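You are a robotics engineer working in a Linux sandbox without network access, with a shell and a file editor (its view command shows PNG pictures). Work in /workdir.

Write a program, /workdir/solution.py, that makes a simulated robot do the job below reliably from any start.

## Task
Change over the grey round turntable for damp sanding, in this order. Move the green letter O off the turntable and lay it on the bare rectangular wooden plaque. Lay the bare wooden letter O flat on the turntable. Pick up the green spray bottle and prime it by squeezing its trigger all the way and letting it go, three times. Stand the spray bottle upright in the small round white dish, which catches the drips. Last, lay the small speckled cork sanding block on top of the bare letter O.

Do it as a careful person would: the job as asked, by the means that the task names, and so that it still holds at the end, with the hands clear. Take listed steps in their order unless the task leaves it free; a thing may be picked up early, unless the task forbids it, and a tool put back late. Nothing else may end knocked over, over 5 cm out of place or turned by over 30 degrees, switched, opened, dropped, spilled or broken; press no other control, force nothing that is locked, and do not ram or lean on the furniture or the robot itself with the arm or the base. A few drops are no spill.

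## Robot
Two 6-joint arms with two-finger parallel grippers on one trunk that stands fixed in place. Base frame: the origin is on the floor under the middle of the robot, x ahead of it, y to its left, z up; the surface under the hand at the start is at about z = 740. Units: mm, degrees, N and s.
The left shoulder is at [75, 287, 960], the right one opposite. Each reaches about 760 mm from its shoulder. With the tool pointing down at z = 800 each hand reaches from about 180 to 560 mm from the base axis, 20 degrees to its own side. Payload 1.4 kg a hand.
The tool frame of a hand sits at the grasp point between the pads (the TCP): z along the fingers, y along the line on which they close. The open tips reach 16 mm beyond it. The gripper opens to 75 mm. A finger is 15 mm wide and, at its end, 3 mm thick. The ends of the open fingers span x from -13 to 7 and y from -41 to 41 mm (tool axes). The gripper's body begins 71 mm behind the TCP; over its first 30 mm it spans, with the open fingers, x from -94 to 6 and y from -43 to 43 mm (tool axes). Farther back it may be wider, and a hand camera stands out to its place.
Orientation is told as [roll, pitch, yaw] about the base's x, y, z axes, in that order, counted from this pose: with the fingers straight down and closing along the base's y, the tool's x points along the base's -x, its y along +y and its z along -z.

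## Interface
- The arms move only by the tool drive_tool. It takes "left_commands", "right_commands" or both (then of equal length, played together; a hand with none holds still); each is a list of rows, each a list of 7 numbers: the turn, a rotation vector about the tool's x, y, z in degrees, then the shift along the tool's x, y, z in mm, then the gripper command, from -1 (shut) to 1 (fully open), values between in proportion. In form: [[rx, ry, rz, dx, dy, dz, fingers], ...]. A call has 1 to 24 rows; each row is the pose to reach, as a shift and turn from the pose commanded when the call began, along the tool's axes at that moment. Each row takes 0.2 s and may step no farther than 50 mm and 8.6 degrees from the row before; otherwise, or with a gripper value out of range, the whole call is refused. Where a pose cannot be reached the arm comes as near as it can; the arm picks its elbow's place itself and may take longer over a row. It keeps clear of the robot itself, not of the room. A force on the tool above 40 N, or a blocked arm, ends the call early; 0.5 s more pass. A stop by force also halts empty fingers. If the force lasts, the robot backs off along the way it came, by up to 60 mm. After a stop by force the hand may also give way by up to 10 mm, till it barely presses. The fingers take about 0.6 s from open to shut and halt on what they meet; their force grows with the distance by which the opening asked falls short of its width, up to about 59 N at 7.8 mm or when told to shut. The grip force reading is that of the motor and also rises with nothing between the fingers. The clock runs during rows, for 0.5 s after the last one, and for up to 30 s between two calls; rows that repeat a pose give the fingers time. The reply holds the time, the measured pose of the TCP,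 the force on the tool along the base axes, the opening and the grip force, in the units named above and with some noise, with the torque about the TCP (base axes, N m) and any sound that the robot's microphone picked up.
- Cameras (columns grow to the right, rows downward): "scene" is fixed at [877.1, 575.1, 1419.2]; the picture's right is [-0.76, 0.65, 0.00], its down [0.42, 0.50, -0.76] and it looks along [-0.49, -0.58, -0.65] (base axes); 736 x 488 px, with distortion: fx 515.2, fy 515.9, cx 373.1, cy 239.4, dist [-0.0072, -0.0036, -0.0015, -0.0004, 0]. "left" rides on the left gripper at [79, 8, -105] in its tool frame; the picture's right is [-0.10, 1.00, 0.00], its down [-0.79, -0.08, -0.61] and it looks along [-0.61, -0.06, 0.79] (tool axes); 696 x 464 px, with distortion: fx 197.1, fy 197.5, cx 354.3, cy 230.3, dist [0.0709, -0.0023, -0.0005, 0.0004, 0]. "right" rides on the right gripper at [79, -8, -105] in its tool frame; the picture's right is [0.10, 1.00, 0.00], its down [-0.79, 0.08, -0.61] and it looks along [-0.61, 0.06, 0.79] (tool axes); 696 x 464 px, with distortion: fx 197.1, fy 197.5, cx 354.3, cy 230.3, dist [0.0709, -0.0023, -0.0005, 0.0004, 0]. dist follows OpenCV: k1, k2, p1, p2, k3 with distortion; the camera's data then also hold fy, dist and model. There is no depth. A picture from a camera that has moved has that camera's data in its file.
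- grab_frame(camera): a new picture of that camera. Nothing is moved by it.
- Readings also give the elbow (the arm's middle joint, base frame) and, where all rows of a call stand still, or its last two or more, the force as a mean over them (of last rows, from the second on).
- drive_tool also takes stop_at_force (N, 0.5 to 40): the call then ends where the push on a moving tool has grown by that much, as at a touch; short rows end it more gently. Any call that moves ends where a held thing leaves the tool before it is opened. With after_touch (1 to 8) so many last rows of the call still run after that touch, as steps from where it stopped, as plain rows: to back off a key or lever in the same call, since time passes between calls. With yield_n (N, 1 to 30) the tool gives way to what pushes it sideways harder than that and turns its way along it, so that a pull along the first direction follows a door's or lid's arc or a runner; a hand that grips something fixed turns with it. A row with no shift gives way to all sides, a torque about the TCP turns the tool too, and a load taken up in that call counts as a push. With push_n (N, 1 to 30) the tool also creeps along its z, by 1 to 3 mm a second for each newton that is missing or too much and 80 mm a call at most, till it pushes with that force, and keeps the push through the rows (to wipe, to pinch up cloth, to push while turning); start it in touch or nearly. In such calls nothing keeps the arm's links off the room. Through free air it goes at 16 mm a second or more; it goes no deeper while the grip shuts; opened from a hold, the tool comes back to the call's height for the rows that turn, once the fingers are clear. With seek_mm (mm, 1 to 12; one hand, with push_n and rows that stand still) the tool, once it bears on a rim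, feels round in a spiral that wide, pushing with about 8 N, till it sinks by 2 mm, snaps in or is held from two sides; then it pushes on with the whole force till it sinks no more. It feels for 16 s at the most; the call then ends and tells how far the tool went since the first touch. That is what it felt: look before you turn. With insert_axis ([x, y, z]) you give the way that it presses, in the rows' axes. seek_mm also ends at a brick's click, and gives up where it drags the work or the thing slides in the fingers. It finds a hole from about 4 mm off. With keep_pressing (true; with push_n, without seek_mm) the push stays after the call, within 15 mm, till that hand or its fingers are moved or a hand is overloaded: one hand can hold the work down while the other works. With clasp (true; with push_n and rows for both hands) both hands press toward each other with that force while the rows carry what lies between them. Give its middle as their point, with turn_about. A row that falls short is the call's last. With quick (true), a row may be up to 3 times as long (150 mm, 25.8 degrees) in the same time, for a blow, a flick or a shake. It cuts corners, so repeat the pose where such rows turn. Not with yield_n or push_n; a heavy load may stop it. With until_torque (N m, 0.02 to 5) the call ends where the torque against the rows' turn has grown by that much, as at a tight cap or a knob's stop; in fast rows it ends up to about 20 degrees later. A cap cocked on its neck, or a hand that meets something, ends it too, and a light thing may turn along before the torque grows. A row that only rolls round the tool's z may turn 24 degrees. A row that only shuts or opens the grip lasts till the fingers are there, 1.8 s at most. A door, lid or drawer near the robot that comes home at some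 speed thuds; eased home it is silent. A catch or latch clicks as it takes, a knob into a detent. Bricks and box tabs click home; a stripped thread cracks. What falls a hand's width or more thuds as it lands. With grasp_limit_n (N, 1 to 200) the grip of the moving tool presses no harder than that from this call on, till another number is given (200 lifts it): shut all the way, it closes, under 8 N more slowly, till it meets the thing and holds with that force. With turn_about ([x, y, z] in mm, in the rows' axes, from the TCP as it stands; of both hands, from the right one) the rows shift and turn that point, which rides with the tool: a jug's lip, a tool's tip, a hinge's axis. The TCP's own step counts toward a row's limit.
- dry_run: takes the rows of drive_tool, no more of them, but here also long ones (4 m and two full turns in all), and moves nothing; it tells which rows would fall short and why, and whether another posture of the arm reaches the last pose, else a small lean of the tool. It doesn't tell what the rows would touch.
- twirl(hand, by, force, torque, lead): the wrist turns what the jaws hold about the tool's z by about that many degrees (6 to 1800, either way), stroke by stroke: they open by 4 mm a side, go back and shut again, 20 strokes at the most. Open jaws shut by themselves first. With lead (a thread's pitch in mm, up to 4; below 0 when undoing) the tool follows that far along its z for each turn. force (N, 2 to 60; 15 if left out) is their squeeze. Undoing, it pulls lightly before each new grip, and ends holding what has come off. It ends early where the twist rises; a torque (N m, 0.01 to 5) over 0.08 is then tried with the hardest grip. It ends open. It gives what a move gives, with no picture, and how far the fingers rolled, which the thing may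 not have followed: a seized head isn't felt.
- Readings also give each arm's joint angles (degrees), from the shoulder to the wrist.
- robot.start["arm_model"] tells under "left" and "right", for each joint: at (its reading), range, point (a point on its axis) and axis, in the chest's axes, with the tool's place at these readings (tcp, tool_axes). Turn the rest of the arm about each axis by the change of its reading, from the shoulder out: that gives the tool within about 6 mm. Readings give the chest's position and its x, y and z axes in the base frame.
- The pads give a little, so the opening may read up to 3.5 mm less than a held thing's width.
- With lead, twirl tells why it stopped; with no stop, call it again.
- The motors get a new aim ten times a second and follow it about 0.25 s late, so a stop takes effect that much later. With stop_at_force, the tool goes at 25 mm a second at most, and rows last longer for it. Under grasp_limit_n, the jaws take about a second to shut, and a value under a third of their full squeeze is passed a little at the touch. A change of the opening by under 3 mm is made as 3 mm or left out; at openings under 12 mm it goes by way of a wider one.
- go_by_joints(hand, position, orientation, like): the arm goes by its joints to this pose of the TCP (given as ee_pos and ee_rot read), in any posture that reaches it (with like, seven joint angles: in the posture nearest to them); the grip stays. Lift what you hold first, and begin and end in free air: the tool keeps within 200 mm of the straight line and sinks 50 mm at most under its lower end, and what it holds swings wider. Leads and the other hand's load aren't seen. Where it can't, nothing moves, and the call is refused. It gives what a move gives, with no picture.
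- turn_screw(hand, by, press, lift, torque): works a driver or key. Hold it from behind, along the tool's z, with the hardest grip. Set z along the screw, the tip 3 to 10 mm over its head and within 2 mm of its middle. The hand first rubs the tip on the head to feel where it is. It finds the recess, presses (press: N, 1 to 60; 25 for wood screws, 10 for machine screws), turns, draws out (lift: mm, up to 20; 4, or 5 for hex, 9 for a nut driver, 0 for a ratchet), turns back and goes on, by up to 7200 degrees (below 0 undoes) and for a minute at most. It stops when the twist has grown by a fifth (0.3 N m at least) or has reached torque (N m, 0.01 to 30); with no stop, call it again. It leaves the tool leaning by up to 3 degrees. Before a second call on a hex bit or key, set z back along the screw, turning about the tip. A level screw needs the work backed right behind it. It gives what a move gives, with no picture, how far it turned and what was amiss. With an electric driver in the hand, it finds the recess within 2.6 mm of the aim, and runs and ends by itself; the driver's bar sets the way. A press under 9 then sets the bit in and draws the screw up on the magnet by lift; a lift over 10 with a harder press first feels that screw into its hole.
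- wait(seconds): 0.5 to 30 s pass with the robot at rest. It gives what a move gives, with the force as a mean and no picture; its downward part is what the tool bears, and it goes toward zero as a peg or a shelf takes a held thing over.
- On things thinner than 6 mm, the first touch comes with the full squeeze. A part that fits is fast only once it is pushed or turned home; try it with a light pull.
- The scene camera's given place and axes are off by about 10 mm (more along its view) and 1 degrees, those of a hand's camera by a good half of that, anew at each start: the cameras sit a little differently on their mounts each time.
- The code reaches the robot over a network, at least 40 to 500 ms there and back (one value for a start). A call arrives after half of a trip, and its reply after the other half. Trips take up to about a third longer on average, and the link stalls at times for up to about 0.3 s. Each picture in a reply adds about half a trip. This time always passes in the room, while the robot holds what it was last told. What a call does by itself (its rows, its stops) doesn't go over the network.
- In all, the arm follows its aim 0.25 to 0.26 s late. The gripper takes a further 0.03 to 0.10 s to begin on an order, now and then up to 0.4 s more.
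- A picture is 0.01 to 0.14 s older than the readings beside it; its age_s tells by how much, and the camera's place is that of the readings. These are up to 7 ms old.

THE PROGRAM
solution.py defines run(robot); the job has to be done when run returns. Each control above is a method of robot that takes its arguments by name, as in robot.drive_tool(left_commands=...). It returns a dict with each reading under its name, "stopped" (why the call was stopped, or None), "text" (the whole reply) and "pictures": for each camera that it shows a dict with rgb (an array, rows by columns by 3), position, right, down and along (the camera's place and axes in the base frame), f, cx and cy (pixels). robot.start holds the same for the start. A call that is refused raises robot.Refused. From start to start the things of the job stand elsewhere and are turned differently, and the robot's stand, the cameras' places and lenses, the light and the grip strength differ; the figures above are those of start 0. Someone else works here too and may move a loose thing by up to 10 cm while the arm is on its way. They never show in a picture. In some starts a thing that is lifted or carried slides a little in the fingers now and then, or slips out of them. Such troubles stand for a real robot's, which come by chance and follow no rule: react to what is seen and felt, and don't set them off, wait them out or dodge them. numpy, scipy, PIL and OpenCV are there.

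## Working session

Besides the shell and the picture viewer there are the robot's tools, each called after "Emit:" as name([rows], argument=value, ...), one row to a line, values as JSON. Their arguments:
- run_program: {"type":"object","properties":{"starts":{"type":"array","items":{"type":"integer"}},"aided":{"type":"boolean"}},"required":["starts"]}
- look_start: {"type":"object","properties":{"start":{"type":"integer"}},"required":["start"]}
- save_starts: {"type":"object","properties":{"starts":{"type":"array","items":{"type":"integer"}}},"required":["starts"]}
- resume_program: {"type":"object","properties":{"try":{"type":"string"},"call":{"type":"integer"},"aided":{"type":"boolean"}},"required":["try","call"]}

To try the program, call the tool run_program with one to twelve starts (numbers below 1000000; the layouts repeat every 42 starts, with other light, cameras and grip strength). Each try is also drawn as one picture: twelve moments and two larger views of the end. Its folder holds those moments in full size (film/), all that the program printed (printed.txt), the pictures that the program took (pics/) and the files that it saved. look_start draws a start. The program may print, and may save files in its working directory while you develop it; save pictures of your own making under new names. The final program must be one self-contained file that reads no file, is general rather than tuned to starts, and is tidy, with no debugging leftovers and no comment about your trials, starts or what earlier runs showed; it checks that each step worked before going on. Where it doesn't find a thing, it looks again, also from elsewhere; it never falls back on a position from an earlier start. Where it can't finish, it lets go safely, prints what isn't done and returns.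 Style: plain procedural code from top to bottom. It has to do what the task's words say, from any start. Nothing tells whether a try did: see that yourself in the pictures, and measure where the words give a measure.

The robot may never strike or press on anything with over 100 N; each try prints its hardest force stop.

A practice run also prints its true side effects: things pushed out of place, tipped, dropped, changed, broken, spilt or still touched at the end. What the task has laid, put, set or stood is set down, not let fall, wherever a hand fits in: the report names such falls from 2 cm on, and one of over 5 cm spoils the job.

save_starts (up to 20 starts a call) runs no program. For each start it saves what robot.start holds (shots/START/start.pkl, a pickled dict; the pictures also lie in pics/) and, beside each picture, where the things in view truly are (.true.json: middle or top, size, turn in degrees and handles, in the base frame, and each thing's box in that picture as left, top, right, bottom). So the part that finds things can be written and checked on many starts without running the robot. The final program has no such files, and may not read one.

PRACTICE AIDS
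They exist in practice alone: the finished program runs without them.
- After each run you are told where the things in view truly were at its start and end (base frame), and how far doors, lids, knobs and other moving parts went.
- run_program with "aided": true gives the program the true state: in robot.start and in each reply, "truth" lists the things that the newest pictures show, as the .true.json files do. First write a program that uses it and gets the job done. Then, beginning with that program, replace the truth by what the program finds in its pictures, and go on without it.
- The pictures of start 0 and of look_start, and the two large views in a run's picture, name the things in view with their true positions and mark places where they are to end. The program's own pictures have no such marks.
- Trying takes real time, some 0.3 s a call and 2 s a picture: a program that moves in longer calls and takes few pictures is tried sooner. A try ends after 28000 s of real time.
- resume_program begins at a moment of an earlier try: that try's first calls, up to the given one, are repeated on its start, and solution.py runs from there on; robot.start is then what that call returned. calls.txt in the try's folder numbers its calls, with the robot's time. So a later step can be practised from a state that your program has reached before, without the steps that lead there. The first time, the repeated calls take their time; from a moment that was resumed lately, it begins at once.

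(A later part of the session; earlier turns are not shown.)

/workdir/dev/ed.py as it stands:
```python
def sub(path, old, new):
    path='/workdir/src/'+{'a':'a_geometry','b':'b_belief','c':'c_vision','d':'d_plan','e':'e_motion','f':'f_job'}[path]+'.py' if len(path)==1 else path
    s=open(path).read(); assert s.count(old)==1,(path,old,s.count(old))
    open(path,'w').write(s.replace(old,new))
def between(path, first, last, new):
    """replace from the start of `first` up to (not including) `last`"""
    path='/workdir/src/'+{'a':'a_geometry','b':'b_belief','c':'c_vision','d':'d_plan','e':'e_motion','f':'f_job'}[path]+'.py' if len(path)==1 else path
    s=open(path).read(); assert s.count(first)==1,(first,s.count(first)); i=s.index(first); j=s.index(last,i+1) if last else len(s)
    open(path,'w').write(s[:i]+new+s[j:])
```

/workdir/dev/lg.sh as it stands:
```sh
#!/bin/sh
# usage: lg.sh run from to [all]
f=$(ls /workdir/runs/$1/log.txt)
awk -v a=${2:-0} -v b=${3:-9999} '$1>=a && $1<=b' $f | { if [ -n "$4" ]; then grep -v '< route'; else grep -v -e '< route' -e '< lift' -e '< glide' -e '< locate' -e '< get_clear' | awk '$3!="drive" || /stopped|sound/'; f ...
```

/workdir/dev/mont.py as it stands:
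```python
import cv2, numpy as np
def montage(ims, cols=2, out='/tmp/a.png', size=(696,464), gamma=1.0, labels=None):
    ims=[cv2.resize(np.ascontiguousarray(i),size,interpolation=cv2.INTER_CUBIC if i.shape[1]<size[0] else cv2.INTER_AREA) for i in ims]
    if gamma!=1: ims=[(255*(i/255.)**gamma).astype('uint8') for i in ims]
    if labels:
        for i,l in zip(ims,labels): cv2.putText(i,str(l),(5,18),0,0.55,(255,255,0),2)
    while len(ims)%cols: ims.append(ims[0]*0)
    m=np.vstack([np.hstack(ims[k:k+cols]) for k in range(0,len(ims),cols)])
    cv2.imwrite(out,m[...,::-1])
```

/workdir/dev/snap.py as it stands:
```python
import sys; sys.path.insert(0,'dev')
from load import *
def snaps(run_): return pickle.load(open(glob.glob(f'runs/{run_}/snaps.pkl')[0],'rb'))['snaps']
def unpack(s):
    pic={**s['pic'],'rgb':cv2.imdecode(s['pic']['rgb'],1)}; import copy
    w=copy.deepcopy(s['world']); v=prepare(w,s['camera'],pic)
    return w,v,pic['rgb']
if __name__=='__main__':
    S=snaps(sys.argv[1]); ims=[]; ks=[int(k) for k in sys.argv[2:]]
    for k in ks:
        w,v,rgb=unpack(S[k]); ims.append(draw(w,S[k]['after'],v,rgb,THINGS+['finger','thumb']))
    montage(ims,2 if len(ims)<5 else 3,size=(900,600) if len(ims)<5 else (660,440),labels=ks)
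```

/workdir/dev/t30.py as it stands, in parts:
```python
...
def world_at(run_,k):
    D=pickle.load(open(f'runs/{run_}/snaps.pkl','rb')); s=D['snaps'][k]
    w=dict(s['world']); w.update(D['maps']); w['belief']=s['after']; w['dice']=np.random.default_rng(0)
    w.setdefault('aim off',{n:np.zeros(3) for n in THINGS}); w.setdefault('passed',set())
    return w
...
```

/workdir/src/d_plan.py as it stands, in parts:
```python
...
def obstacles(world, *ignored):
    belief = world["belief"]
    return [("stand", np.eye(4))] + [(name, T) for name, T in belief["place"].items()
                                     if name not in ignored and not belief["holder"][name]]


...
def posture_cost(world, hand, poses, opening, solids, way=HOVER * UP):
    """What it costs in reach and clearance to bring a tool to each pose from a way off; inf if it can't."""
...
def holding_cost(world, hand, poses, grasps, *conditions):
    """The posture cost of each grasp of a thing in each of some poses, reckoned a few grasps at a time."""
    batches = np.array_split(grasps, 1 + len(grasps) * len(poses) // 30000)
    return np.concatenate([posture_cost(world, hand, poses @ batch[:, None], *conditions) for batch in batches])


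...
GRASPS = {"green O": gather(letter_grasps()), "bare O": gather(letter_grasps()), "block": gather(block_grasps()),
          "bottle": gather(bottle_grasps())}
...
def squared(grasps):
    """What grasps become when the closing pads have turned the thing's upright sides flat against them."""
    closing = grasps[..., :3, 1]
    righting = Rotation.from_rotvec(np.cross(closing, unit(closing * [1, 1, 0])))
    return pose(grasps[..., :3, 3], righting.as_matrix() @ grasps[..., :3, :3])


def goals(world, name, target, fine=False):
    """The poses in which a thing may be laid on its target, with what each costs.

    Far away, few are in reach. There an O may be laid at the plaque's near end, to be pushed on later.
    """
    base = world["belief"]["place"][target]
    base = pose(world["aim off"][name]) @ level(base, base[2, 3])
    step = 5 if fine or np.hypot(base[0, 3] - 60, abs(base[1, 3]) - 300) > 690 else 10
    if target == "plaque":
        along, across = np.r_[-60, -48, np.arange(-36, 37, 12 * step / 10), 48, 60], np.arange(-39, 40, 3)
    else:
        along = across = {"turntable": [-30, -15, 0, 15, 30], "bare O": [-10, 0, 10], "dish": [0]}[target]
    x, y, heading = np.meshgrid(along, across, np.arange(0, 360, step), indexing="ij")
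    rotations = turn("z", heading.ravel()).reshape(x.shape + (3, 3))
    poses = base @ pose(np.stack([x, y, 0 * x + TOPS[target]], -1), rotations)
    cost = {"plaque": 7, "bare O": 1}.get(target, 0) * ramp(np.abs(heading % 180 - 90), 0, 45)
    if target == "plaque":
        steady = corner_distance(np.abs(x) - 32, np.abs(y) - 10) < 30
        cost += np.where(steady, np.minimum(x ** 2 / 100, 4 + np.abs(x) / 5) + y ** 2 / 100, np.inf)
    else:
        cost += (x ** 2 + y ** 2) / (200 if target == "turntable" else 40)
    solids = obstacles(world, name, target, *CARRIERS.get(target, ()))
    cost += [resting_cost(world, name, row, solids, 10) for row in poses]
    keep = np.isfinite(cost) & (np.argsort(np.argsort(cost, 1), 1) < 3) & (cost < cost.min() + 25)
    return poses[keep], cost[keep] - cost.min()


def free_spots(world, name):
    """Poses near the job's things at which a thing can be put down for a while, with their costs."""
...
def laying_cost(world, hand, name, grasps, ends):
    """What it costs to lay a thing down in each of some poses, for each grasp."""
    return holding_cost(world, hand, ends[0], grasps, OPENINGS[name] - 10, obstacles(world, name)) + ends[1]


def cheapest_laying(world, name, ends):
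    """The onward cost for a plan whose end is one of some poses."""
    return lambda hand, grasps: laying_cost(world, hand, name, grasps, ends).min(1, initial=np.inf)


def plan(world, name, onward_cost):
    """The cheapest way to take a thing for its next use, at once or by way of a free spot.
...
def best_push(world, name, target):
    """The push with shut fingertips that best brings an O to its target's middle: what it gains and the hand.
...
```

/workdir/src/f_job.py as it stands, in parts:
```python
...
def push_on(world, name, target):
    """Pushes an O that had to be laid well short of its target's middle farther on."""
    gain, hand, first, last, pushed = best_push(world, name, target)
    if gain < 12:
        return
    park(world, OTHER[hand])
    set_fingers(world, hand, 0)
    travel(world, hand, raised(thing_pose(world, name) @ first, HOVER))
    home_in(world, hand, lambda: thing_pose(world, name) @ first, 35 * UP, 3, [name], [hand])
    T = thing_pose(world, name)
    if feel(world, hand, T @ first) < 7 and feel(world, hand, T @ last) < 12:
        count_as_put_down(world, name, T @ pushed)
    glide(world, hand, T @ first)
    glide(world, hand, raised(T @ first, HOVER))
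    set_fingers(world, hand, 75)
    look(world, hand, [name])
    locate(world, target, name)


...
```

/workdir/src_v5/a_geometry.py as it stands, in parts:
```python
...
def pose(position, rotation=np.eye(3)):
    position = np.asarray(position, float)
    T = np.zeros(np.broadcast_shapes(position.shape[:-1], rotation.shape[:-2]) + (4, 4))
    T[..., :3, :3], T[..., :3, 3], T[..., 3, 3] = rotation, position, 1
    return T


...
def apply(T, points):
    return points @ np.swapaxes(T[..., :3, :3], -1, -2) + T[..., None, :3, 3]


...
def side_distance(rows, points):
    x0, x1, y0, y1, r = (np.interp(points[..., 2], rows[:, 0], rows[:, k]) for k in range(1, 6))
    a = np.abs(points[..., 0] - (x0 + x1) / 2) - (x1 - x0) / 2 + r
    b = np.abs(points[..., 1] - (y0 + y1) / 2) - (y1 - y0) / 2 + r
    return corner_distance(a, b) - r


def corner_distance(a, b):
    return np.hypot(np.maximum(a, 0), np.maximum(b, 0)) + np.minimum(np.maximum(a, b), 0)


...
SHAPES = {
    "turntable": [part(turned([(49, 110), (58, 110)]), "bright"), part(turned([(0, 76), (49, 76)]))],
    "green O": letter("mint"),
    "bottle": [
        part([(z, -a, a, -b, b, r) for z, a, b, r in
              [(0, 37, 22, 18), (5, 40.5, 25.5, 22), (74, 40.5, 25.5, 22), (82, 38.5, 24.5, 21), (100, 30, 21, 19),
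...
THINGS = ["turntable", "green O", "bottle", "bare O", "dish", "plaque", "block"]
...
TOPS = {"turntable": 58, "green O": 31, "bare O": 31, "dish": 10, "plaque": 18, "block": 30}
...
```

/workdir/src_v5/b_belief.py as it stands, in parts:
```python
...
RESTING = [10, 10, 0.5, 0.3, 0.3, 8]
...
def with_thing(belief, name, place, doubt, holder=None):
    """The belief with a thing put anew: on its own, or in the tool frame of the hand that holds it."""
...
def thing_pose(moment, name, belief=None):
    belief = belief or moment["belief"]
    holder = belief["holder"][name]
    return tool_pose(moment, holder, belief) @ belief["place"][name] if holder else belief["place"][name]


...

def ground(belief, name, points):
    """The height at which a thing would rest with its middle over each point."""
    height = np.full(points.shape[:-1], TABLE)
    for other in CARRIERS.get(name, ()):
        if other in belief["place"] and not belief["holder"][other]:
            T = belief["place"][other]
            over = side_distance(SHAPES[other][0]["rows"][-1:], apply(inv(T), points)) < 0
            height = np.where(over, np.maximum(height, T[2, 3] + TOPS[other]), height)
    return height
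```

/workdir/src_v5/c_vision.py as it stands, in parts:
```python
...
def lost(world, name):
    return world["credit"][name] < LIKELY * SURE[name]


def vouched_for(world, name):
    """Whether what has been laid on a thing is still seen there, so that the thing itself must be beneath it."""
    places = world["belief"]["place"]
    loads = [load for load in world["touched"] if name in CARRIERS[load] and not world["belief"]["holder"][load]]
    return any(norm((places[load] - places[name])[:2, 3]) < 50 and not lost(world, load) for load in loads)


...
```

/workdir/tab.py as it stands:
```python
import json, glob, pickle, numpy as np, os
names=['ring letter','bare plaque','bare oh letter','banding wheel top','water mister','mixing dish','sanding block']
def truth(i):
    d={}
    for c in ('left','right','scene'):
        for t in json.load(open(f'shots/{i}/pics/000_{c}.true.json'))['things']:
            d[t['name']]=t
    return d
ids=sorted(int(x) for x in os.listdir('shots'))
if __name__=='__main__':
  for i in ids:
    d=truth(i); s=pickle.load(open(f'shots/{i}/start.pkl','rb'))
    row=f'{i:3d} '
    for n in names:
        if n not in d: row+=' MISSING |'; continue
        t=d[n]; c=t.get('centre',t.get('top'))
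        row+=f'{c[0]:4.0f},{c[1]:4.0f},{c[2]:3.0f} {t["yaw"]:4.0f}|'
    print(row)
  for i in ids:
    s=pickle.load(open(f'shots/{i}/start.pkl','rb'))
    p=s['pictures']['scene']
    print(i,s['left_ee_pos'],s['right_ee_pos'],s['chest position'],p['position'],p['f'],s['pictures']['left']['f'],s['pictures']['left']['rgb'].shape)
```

View /workdir/runs/041_start37/film.png

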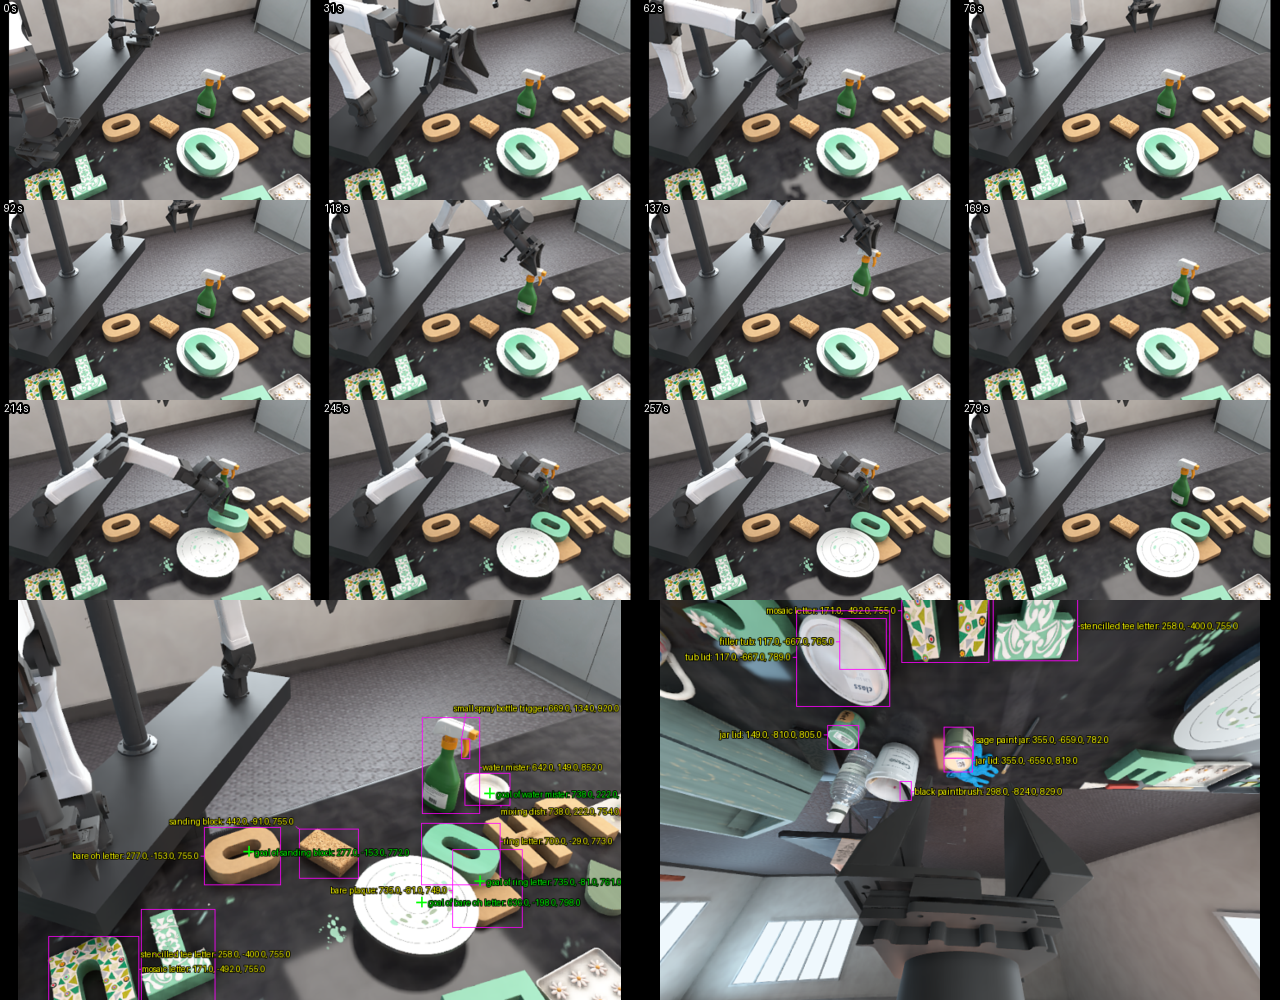

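```bash
cd /workdir; cat dev/t30.py; cat > /tmp/q.py <<'EOF'
import sys; sys.path.insert(0,'dev')
from load import *
from t30 import world_at
w=world_at('041_start37',25)
for n in THINGS: print(n,thing_pose(w,n)[:3,3])
name='green O'
ends=goals(w,name,'plaque'); on=cheapest_laying(w,name,ends)
grasps,gc=GRASPS[name]; holds=squared(grasps); solids=obstacles(w,name)
spots,sc=free_spots(w,name)
print(len(spots), np.unique(spots[:,:2,3].round(),axis=0).tolist())
using=gc+on('left',holds); able=np.argsort(using)[:60]; print(using[able][:10])
onw=(holding_cost(w,'left',spots,grasps[able],64,solids).T+using[able]).min(1)
taking=gc+posture_cost(w,'right',thing_pose(w,name)@grasps,64,solids); ab=np.argsort(taking)[:200]
first=(holding_cost(w,'right',spots,holds[ab],64,solids).T+taking[ab]).min(1)
for k in np.argsort(onw+first+sc)[:12]: print(spots[k][:3,3],np.degrees(np.arctan2(spots[k][1,0],spots[k][0,0])).round(),'%.0f %.0f %.0f'%(sc[k],first[k],onw[k]))
import matplotlib
EOF
python /tmp/q.py
```

```text
import sys; sys.path.insert(0,'dev')
from snap import *
def world_at(run_,k):
    D=pickle.load(open(f'runs/{run_}/snaps.pkl','rb')); s=D['snaps'][k]
    w=dict(s['world']); w.update(D['maps']); w['belief']=s['after']; w['dice']=np.random.default_rng(0)
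    w.setdefault('aim off',{n:np.zeros(3) for n in THINGS}); w.setdefault('passed',set())
    return w
def d(T):
    z=T[:3,2]; return '%s h%.0f t%.0f'%(T[:3,3],np.degrees(np.arctan2(z[1],z[0])),np.degrees(np.arccos(np.clip(-z[2],-1,1))))
if __name__=='__main__':
    w=world_at(sys.argv[1],int(sys.argv[2])); name='green O'
    for n in THINGS: T=thing_pose(w,n); print(n,T[:3,3],'%.0f'%np.degrees(np.arctan2(T[1,0],T[0,0])))
    ends=goals(w,name,'plaque'); print(len(ends[0]))
    grasps,gc=GRASPS[name]; holds=squared(grasps); now=thing_pose(w,name); solids=obstacles(w,name)
    for hand in SIDE:
        L=laying_cost(w,hand,name,holds,ends); tk=posture_cost(w,hand,now@grasps,64,solids)
        tot=L.min(1)+gc
        print(hand,'layable',np.isfinite(tot).sum(),'takeable',np.isfinite(tk).sum())
        for g in np.argsort(tot)[:400:8][:14]:
            if not np.isfinite(tot[g]): break
            e=L[g].argmin(); T=ends[0][e]@holds[g]
            a,m=readings_for(w['belief'],hand,T); a2,m2=readings_for(w['belief'],hand,raised(T,60)); k,o,wa=arm_gaps(w,hand,a,54,solids)
            print(' ',g,'gc %.1f lay %.1f endcost %.1f take %.1f'%(gc[g],L[g,e],ends[1][e],tk[g]),d(T),'O',(inv(thing_pose(w,'plaque'))@ends[0][e])[:2,3],'m %.0f %.0f gap %.0f/%d'%(m,m2,k[wa>=25].min(),k[wa>=25].argmin()))
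turntable [ 634.7 -198.4  741.8]
green O [ 630.6 -230.4  797.2]
bottle [635.  153.7 740.2]
bare O [ 275.7 -151.9  739.8]
dish [738.3 222.6 739.7]
plaque [725.1 -80.3 739.2]
block [440.8 -90.8 739.9]
101 [[405.0, -245.0], [405.0, -210.0], [440.0, -245.0], [440.0, -210.0], [475.0, 0.0], [475.0, 35.0], [510.0, 0.0], [510.0, 35.0], [510.0, 70.0], [545.0, 0.0], [545.0, 35.0], [545.0, 70.0], [580.0, 0.0], [580.0, 35.0], [580.0, 70.0], [615.0, 35.0], [615.0, 140.0], [631.0, -230.0], [650.0, 140.0]]
[18.9 18.9 19.5 19.5 26.4 26.4 27.  27.  28.1 28.1]
[475.  35. 740.] 90.0 0 0 37
[510.  35. 740.] 68.0 0 0 37
[545.  35. 740.] 90.0 0 0 37
[475.  35. 740.] 68.0 0 0 37
[510.  35. 740.] 90.0 0 0 37
[510.  70. 740.] 90.0 0 0 37
[545.   0. 740.] 68.0 0 0 37
[510.  70. 740.] 112.0 0 0 37
[475.  35. 740.] 112.0 0 0 37
[545.  35. 740.] 68.0 0 0 37
[510.  70. 740.] 68.0 0 0 37
[580.  35. 740.] 90.0 0 0 37Traceback (most recent call last):
  File "/tmp/q.py", line 16, in <module>
    import matplotlib
ModuleNotFoundError: No module named 'matplotlib'
```

```bash
cd /workdir; cat > /tmp/e6.py <<'EOF'
import sys; sys.path.insert(0,'dev')
from ed import *
sub('d','corner_distance(np.abs(x) - 32, np.abs(y) - 10) < 30','corner_distance(np.abs(x) - 36, np.abs(y) - 15) < 25')
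sub('d','np.r_[-60, -48, np.arange(-36, 37, 12 * step / 10), 48, 60]','np.arange(-60, 61, 12 * step / 10)')
sub('c','''    return any(norm((places[load] - places[name])[:2, 3]) < 50 and not lost(world, load) for load in loads)''',
'''    return any(lies_over(name, places[name], places[load][None, :3, 3]) and not lost(world, load) for load in loads)''')
sub('b','''def ground(''','''def lies_over(name, T, points):
    """Which points lie over the top of a thing in some pose."""
    return side_distance(SHAPES[name][0]["rows"][-1:], apply(inv(T), points)) < 0


def ground(''')
sub('b','''            over = side_distance(SHAPES[other][0]["rows"][-1:], apply(inv(T), points)) < 0
            height = np.where(over, np.maximum(height, T[2, 3] + TOPS[other]), height)''','''            height = np.where(lies_over(other, T, points), np.maximum(height, T[2, 3] + TOPS[other]), height)''')
EOF
python /tmp/e6.py; grep -n "plan \[green" runs/041_start1045/log.txt runs/040_start1045/log.txt runs/041_start1042/log.txt  runs/041_start1037/log.txt| cut -c1-200; grep -n "plan \['green" runs/04[01]_start10{45,42,37}/log.txt | cut -c1-200; grep -n "push" runs/041*/log.txt | cut -c1-220
```

```text
runs/040_start1045/log.txt:53: 36  96.3 < plan ['green O'] cost 69.3 right [ 607.2 -180.9  826. ] h15 t56 spot False 2.7s
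runs/040_start1045/log.txt:54: 36  96.3 < plan ['green O'] cost 49.3 right [ 607.2 -180.9  826. ] h15 t56 spot False 2.9s
runs/040_start1045/log.txt:99: 92 180.4 < plan ['green O'] cost 49.6 right [ 607.6 -181.4  826.1] h15 t56 spot False 3.3s
runs/040_start1045/log.txt:130:114 237.8 < plan ['green O'] cost 49.7 right [ 615.3 -123.6  829.7] h33 t56 spot False 3.1s
runs/040_start1045/log.txt:159:136 286.5 < plan ['green O'] cost inf None False spot False 2.8s
runs/040_start1045/log.txt:171:146 306.2 < plan ['green O'] cost inf None False spot False 2.7s
runs/040_start1045/log.txt:179:152 320.3 < plan ['green O'] cost inf None False spot False 2.9s
runs/040_start1045/log.txt:193:164 348.6 < plan ['green O'] cost inf None False spot False 2.8s
runs/040_start1045/log.txt:201:170 362.4 < plan ['green O'] cost inf None False spot False 3.1s
runs/041_start1045/log.txt:43: 28  78.2 < plan ['green O'] cost 64.3 right [ 619.  -179.8  826.3] h-4 t56 spot False 3.8s
runs/041_start1045/log.txt:44: 28  78.2 < plan ['green O'] cost 29.3 right [ 645.3 -192.   825.8] h-39 t60 spot False 3.3s
runs/041_start1045/log.txt:85: 81 155.4 < plan ['green O'] cost 30.8 right [ 645.6 -192.5  825.7] h-39 t60 spot False 3.9s
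runs/041_start1045/log.txt:111:100 196.9 < plan ['green O'] cost 30.8 right [ 645.6 -181.5  828.9] h-27 t60 spot False 3.9s
runs/041_start1045/log.txt:118:103 205.1 < plan ['green O'] cost 30.8 right [ 645.5 -181.5  828.8] h-27 t60 spot False 3.4s
runs/041_start1042/log.txt:43: 28  66.7 < plan ['green O'] cost 35.9 left [ 576.7 -135.5  825.9] h-70 t62 spot False 6.9s
runs/041_start1042/log.txt:44: 28  66.7 < plan ['green O'] cost 33.8 left [ 576.7 -135.5  825.9] h-70 t62 spot False 7.1s
runs/041_start1042/log.txt:45: 28  66.7 < plan ['green O'] cost 35.9 left [ 576.7 -135.5  825.9] h-70 t62 spot False 7.6s
runs/041_start1037/log.txt:43: 28  73.5 < plan ['green O'] cost 42.9 left [ 569.2 -155.5  825.5] h-68 t64 spot [ 605.1 -145.8  800.2] 5.6s
runs/041_start1037/log.txt:44: 28  73.5 < plan ['green O'] cost 17.6 left [ 565.3 -145.9  826.2] h-68 t60 spot False 6.2s
runs/041_start1037/log.txt:83: 96 159.0 < plan ['green O'] cost 17.7 left [ 565.4 -145.5  826.4] h-69 t60 spot False 6.4s
runs/041_start1037/log.txt:127:131 219.8 < best_push ['green O', 'plaque'] gain 13 left [693.8  40.3 778.4] h-28 t56 seat [26.6 -6.1] -> [ 2.8 -3.2] 0.2s
runs/041_start1037/log.txt:152:148 244.5 < push_on ['green O', 'plaque'] seat [9.7 0.7] 1.6s
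runs/041_start1042/log.txt:97: 69 164.1 < best_push ['green O', 'plaque'] gain 42 left [667.9  37.1 778.1] h2 t56 seat [57.1  0.9] -> [ 19.  -16.8] 0.2s
runs/041_start1042/log.txt:124: 87 195.5 < push_on ['green O', 'plaque'] seat [ 19.7 -11.3] 2.8s
runs/041_start1045/log.txt:157:135 265.4 < best_push ['green O', 'plaque'] gain 20 left [650.7 -10.9 778.7] h-18 t56 seat [ 58.5 -20.6] -> [ 25.7 -35.4] 0.2s
runs/041_start1045/log.txt:185:155 313.7 < push_on ['green O', 'plaque'] seat [ 25.2 -36.4] 4.4s
```

```bash
cd /workdir; W=190 dev/lg.sh 041_start1045 80 158 all | grep -v "home_in\|glide"; grep -n "look#" runs/041_start1045/log.txt | sed -n 20,28p | cut -c1-60
```

```text
 81 155.4 look#25 scene bot | tur gre bot bar dis pla blo | (1,-1,-0)
 81 155.4 < locate [bottle]
 81 155.4 < plan [green O] cost 30.8 right [645.6 -192.5 825.7] h-39 t60 spot False
 83 168.1 drive l 24 [343.8 423.5 1043. ] w 63.9 f 0.1 [3.9 0.6 2.4] 
 84 170.7 drive l 9 [239.9 501.8 1045.1] w 63.9 f 0.0 [-0.9 -3.1 -3.1] 
 84 170.7 < travel [left] [233.6 506.8 1050. ] h50 t20 miss [-0.6 0.5 -1.6]
 86 177.2 drive r 24 [563.9 -288.9 933.3] w 75.0 f 0.1 [-9.4 -3.7 -3. ] 
 87 179.6 drive r 8 [653.5 -192.5 878.8] w 75.0 f 0.1 [-12.6 -6.8 0.1] 
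 87 179.6 < travel [right] [645.6 -192.5 885.7] h-39 t60 miss [1. 0.4 2.9]
 88 181.0 drive r 2 [655.2 -191.7 880.2] w 63.9 f 0.1 [-2.4 -1.7 0.8] 
 90 182.3 look#26 right gre | tur gre | (1,-0,-0) tur(2,-0,2)
 91 184.6 drive r 4 [652. -192.2 855.2] w 63.9 f 0.1 [-0.8 -0.2 1.6] 
 93 185.9 look#27 right gre | tur gre | (1,-0,-0) tur(2,-0,2)
 94 189.2 drive r 9 [651.7 -195.1 818.4] w 63.9 f 0.2 [-0.3 0.3 2.7] 
 95 190.3 drive r 1 [652.2 -191.3 817.1] w 63.9 f 0.0 [-1.4 0.4 -0.2] 
 96 191.7 drive r 2 [653.1 -190.4 819.2] w 36.6 f 56.6 [0.7 -0.5 -0.3] 
 97 194.3 drive r 9 [653.5 -188.5 870. ] w 29.4 f 0.0 [-0.7 -1. -3.1] 
 97 194.3 < lift [right]
 98 195.6 !! pick RuntimeError(the green O slipped out of the right hand)
 98 195.6 < get_clear []
100 196.9 look#28 scene pla gre | tur gre bot bar dis pla blo | (1,-1,0) gre(2,-1,2) WHEEL -2.5
100 196.9 < locate [plaque, green O]
100 196.9 < plan [green O] cost 30.8 right [645.6 -181.5 828.9] h-27 t60 spot False
101 203.8 go_by r 0 [653.4 -188.5 870.6] w 0.0 f 43.4 [-0.7 -0.2 -0.9] stopped (right hand): the held thing left the tool; the commanded pose 
101 203.8 !! travel RuntimeError(the right arm stopped (right hand): the held thing left the tool; the commanded pose is now the measured one)
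101 203.8 !! pick RuntimeError(the right arm stopped (right hand): the held thing left the tool; the commanded pose is now the measured one)
101 203.8 < get_clear []
103 205.1 look#29 scene pla gre | tur gre bot bar dis pla blo | (1,-1,0) gre(2,-2,2)
103 205.1 < locate [plaque, green O]
103 205.1 < plan [green O] cost 30.8 right [645.5 -181.5 828.8] h-27 t60 spot False
105 214.0 drive r 8 [652.8 -180.2 879.9] w 0.0 f 43.4 [3.5 1.4 0.4] 
105 214.0 < travel [right] [645.5 -181.5 888.8] h-27 t60 miss [-0.3 1. -1.7]
106 215.6 drive r 2 [652.7 -181.9 880.7] w 63.5 f 0.2 [4.7 2.7 -0.6] 
108 216.9 look#30 right gre | gre pla | (1,-1,0)
109 219.1 drive r 4 [650.6 -181. 852.2] w 63.5 f 0.0 [-2.4 -0.5 2.3] 
111 220.4 look#31 right gre | tur gre | (1,-1,0)
112 224.7 drive r 9 [653.1 -182.1 818.2] w 63.5 f 0.0 [-3.3 -1.7 3.2] 
113 226.6 drive r 2 [653.3 -183. 818.2] w 36.0 f 55.8 [-1.4 0.1 2.2] 
114 229.3 drive r 10 [650.4 -183.3 861. ] w 36.0 f 56.0 [-2.9 -0.5 -5. ] 
114 229.3 < lift [right]
116 230.6 look#32 right gre | gre | (1,-1,0) gre(1,-1,0 t1/1) WHEEL -5.0
116 230.6 < pick [right, green O]
118 236.4 drive r 11 [680. 5.1 832.9] w 36.0 f 55.8 [-10. -5.1 0.5] 
118 236.4 < travel [right] [675.5 5.5 846.2] h11 t60 miss [-2.7 0.1 -1.8]
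120 237.7 look#33 right gre pla | tur gre dis pla | (1,-0,-0) gre(1,1,0 t1/1) tur(2,-1,3)
123 242.9 look#34 scene pla | tur gre bot bar dis pla blo | (1,-0,-0) gre(0,0,-1 t1/1) tur(2,-0,3)
123 242.9 < locate [plaque]
124 246.1 drive r 2 [680.6 8.4 816.9] w 36.0 f 55.9 [-8.7 -6.4 0.2] 
126 247.4 look#35 right gre pla | gre dis pla | (1,-0,-0) gre(0,0,-1 t0/1) tur(2,-1,3)
127 253.0 drive r 10 [681.6 8.7 778.9] w 36.0 f 55.8 [6.6 3.4 -2.1] 
128 255.0 drive r 6 [686.2 7.8 776.1] w 36.0 f 56.0 [-1.4 -0.1 3.8] 
129 256.1 drive r 2 [685.7 8.4 776.5] w 36.0 f 56.0 [-3.8 -1.1 2. ] 
130 257.5 drive r 2 [685.7 8.7 776.8] w 56.1 f 0.1 [-0.8 -0.1 0. ] 
131 259.9 drive r 8 [684.8 7.9 834.1] w 56.1 f 0.0 [-2. 0. -2.4] 
133 261.2 look#36 right gre | tur gre | (1,-1,-0)
133 261.2 < set_down [right, green O, plaque] True
135 265.4 look#37 scene pla gre | tur gre bot bar dis pla blo | (1,-1,-0)
135 265.4 < locate [plaque, green O]
135 265.4 < best_push [green O, plaque] gain 20 left [650.7 -10.9 778.7] h-18 t56 seat [58.5 -20.6] -> [25.7 -35.4]
137 274.6 drive r 24 [489.1 -357.5 994. ] w 56.1 f 0.1 [-1.7 1.2 -1.1] 
138 279.0 drive r 18 [241.5 -490.3 1048.8] w 56.1 f 0.0 [0.4 2.9 -3.2] 
138 279.0 < travel [right] [233.6 -506.8 1050. ] h-50 t20 miss [-0.8 1.9 2.7]
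139 280.6 drive l 2 [239.7 502.9 1045.7] w 0.0 f 39.3 [0. 0.4 -0.3] 
141 287.2 drive l 24 [486.2 317.7 929.4] w 0.0 f 39.0 [1.2 0.9 3. ] 
142 291.0 drive l 15 [603.6 10.6 832.1] w 0.0 f 39.0 [-6.1 4.2 1.3] 
142 291.0 < travel [left] [597.5 6.6 838.7] h-18 t56 miss [-0.6 0.2 1.3]
143 292.6 drive l 4 [603.1 11.3 804.2] w 0.0 f 39.6 [1.2 0.5 2.6] 
145 293.8 look#38 left gre | tur gre | (1,-1,-0)
146 298.4 drive l 8 [600.1 10.6 770.6] w 0.0 f 39.3 [-3.2 1.8 2.8] 
147 302.1 drive l 15 [652.4 -8. 770.7] w 0.0 f 39.3 [-7.9 3.2 2.5] 
148 303.1 drive l 1 [654.3 -7.2 770.5] w 0.0 f 39.1 [-10.7 4.8 3.4] 
149 305.3 drive l 7 [603.5 8.9 772.9] w 0.0 f 39.6 [5.7 -1.8 -2.4] 
150 307.7 drive l 8 [602.3 9.6 833.5] w 0.0 f 39.0 [1. 0.2 -2.9] 
151 309.7 drive l 2 [602.7 9.4 835.5] w 74.7 f 0.1 [2.7 -0.7 -1.2] 
153 310.9 look#39 left gre | tur gre pla | (1,-1,-0)
155 313.7 look#40 scene pla gre | tur gre bot bar dis pla blo | (1,-1,-0)
155 313.7 < locate [plaque, green O]
155 313.7 < push_on [green O, plaque] seat [25.2 -36.4]
157 316.4 look#41 scene tur bar | tur gre bot bar dis pla blo | (1,-1,-0)
157 316.4 < locate [turntable, bare O]
157 316.4 < plan [bare O] cost 0.7 right [302.3 -181.6 765.3] h46 t36 spot False
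55: 38 103.5 look#19 left bot | tur gre bot dis pla |  (2,-0
63: 52 120.6 look#20 scene bot | tur gre bot bar dis pla blo
67: 63 132.0 look#21 scene bot | tur gre bot bar dis pla blo
68: 65 134.1 look#22 scene  | tur gre bot bar dis pla blo | 
71: 71 140.3 look#23 scene bot | tur gre bot bar dis pla blo
81: 78 152.2 look#24 left bot | tur gre bot pla |  (2,-0,-0)
83: 81 155.4 look#25 scene bot | tur gre bot bar dis pla blo
95: 90 182.3 look#26 right gre | tur gre |  (1,-0,-0) tur(2,
98: 93 185.9 look#27 right gre | tur gre |  (1,-0,-0) tur(2,
```

```bash
cd /workdir; cat > /tmp/q.py <<'EOF'
import sys; sys.path.insert(0,'dev')
from load import *
from t30 import world_at,d
for run_,k in (('041_start37',25),('041_start1045',25),('040_start1045',25),('041_start1042',16)):
    w=world_at(run_,k); name='green O'
    t=time.time(); ends=goals(w,name,'plaque'); on=cheapest_laying(w,name,ends)
    c,hand,g,spot=plan(w,name,on)
    cc=laying_cost(w,hand,name,squared(g)[None],ends)[0]; E=ends[0][cc.argmin()]; r=inv(thing_pose(w,'plaque'))@E
    w['belief']=with_thing(w['belief'],name,E,RESTING); p=best_push(w,name,'plaque')
    print(run_,len(ends[0]),'%.0f'%c,hand,'bend' if abs(squared(g)[0,1])<0.99 else 'firm',spot is not None,r[:2,3],'a%.0f'%abs(np.degrees(np.arctan2(r[1,0],r[0,0]))%180-90),'push %.0f'%p[0],(r@p[4])[:2,3],'%.0fs'%(time.time()-t))
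EOF
python /tmp/q.py; python dev/t8.py g 0 34 37 29 14 19 
```

```text
041_start37 1948 30 right firm False [ 60.1 -21. ] a60 push 12 [ 34.1 -36. ] 7s
041_start1045 1988 30 right firm False [ 60. -21.] a60 push 13 [ 39.2 -33. ] 5s
040_start1045 1956 30 right firm False [ 60.  -21.1] a60 push 13 [ 39.2 -33.1] 5s
041_start1042 3542 36 left firm False [54.  3.] a30 push 41 [ 15.6 -14.1] 8s
 0 26r~11t61 Lg10 >-24,24 a70 9s
34 35l~21t62 L >-54,-3 a30 PUSH g41 lt56 m10 >-16,14 (0.2s)20s
37 ASIDE 12lt55 L [630 150] 30rt60 L >60,-21 a60 PUSH g13 lt52  >39,-33 (0.2s)14s
29 ASIDE 2lt75 L [750 240] 18lt60 L >-36,-3 a10 PUSH g24 lt56  >-1,7 (0.2s)23s
14 19rt60 L >-24,6 a70 PUSH g7 lt42  >-7,11 (0.2s)12s
19 21rt60 Lg9 >12,-18 a55 PUSH g3 lt52  >-6,-15 (0.2s)34s
```

```bash
cd /workdir; sed -i 's/    if gain < 12:/    if gain < 10:/' src/f_job.py; dev/mk.sh
```

```text
1989 solution.py
```

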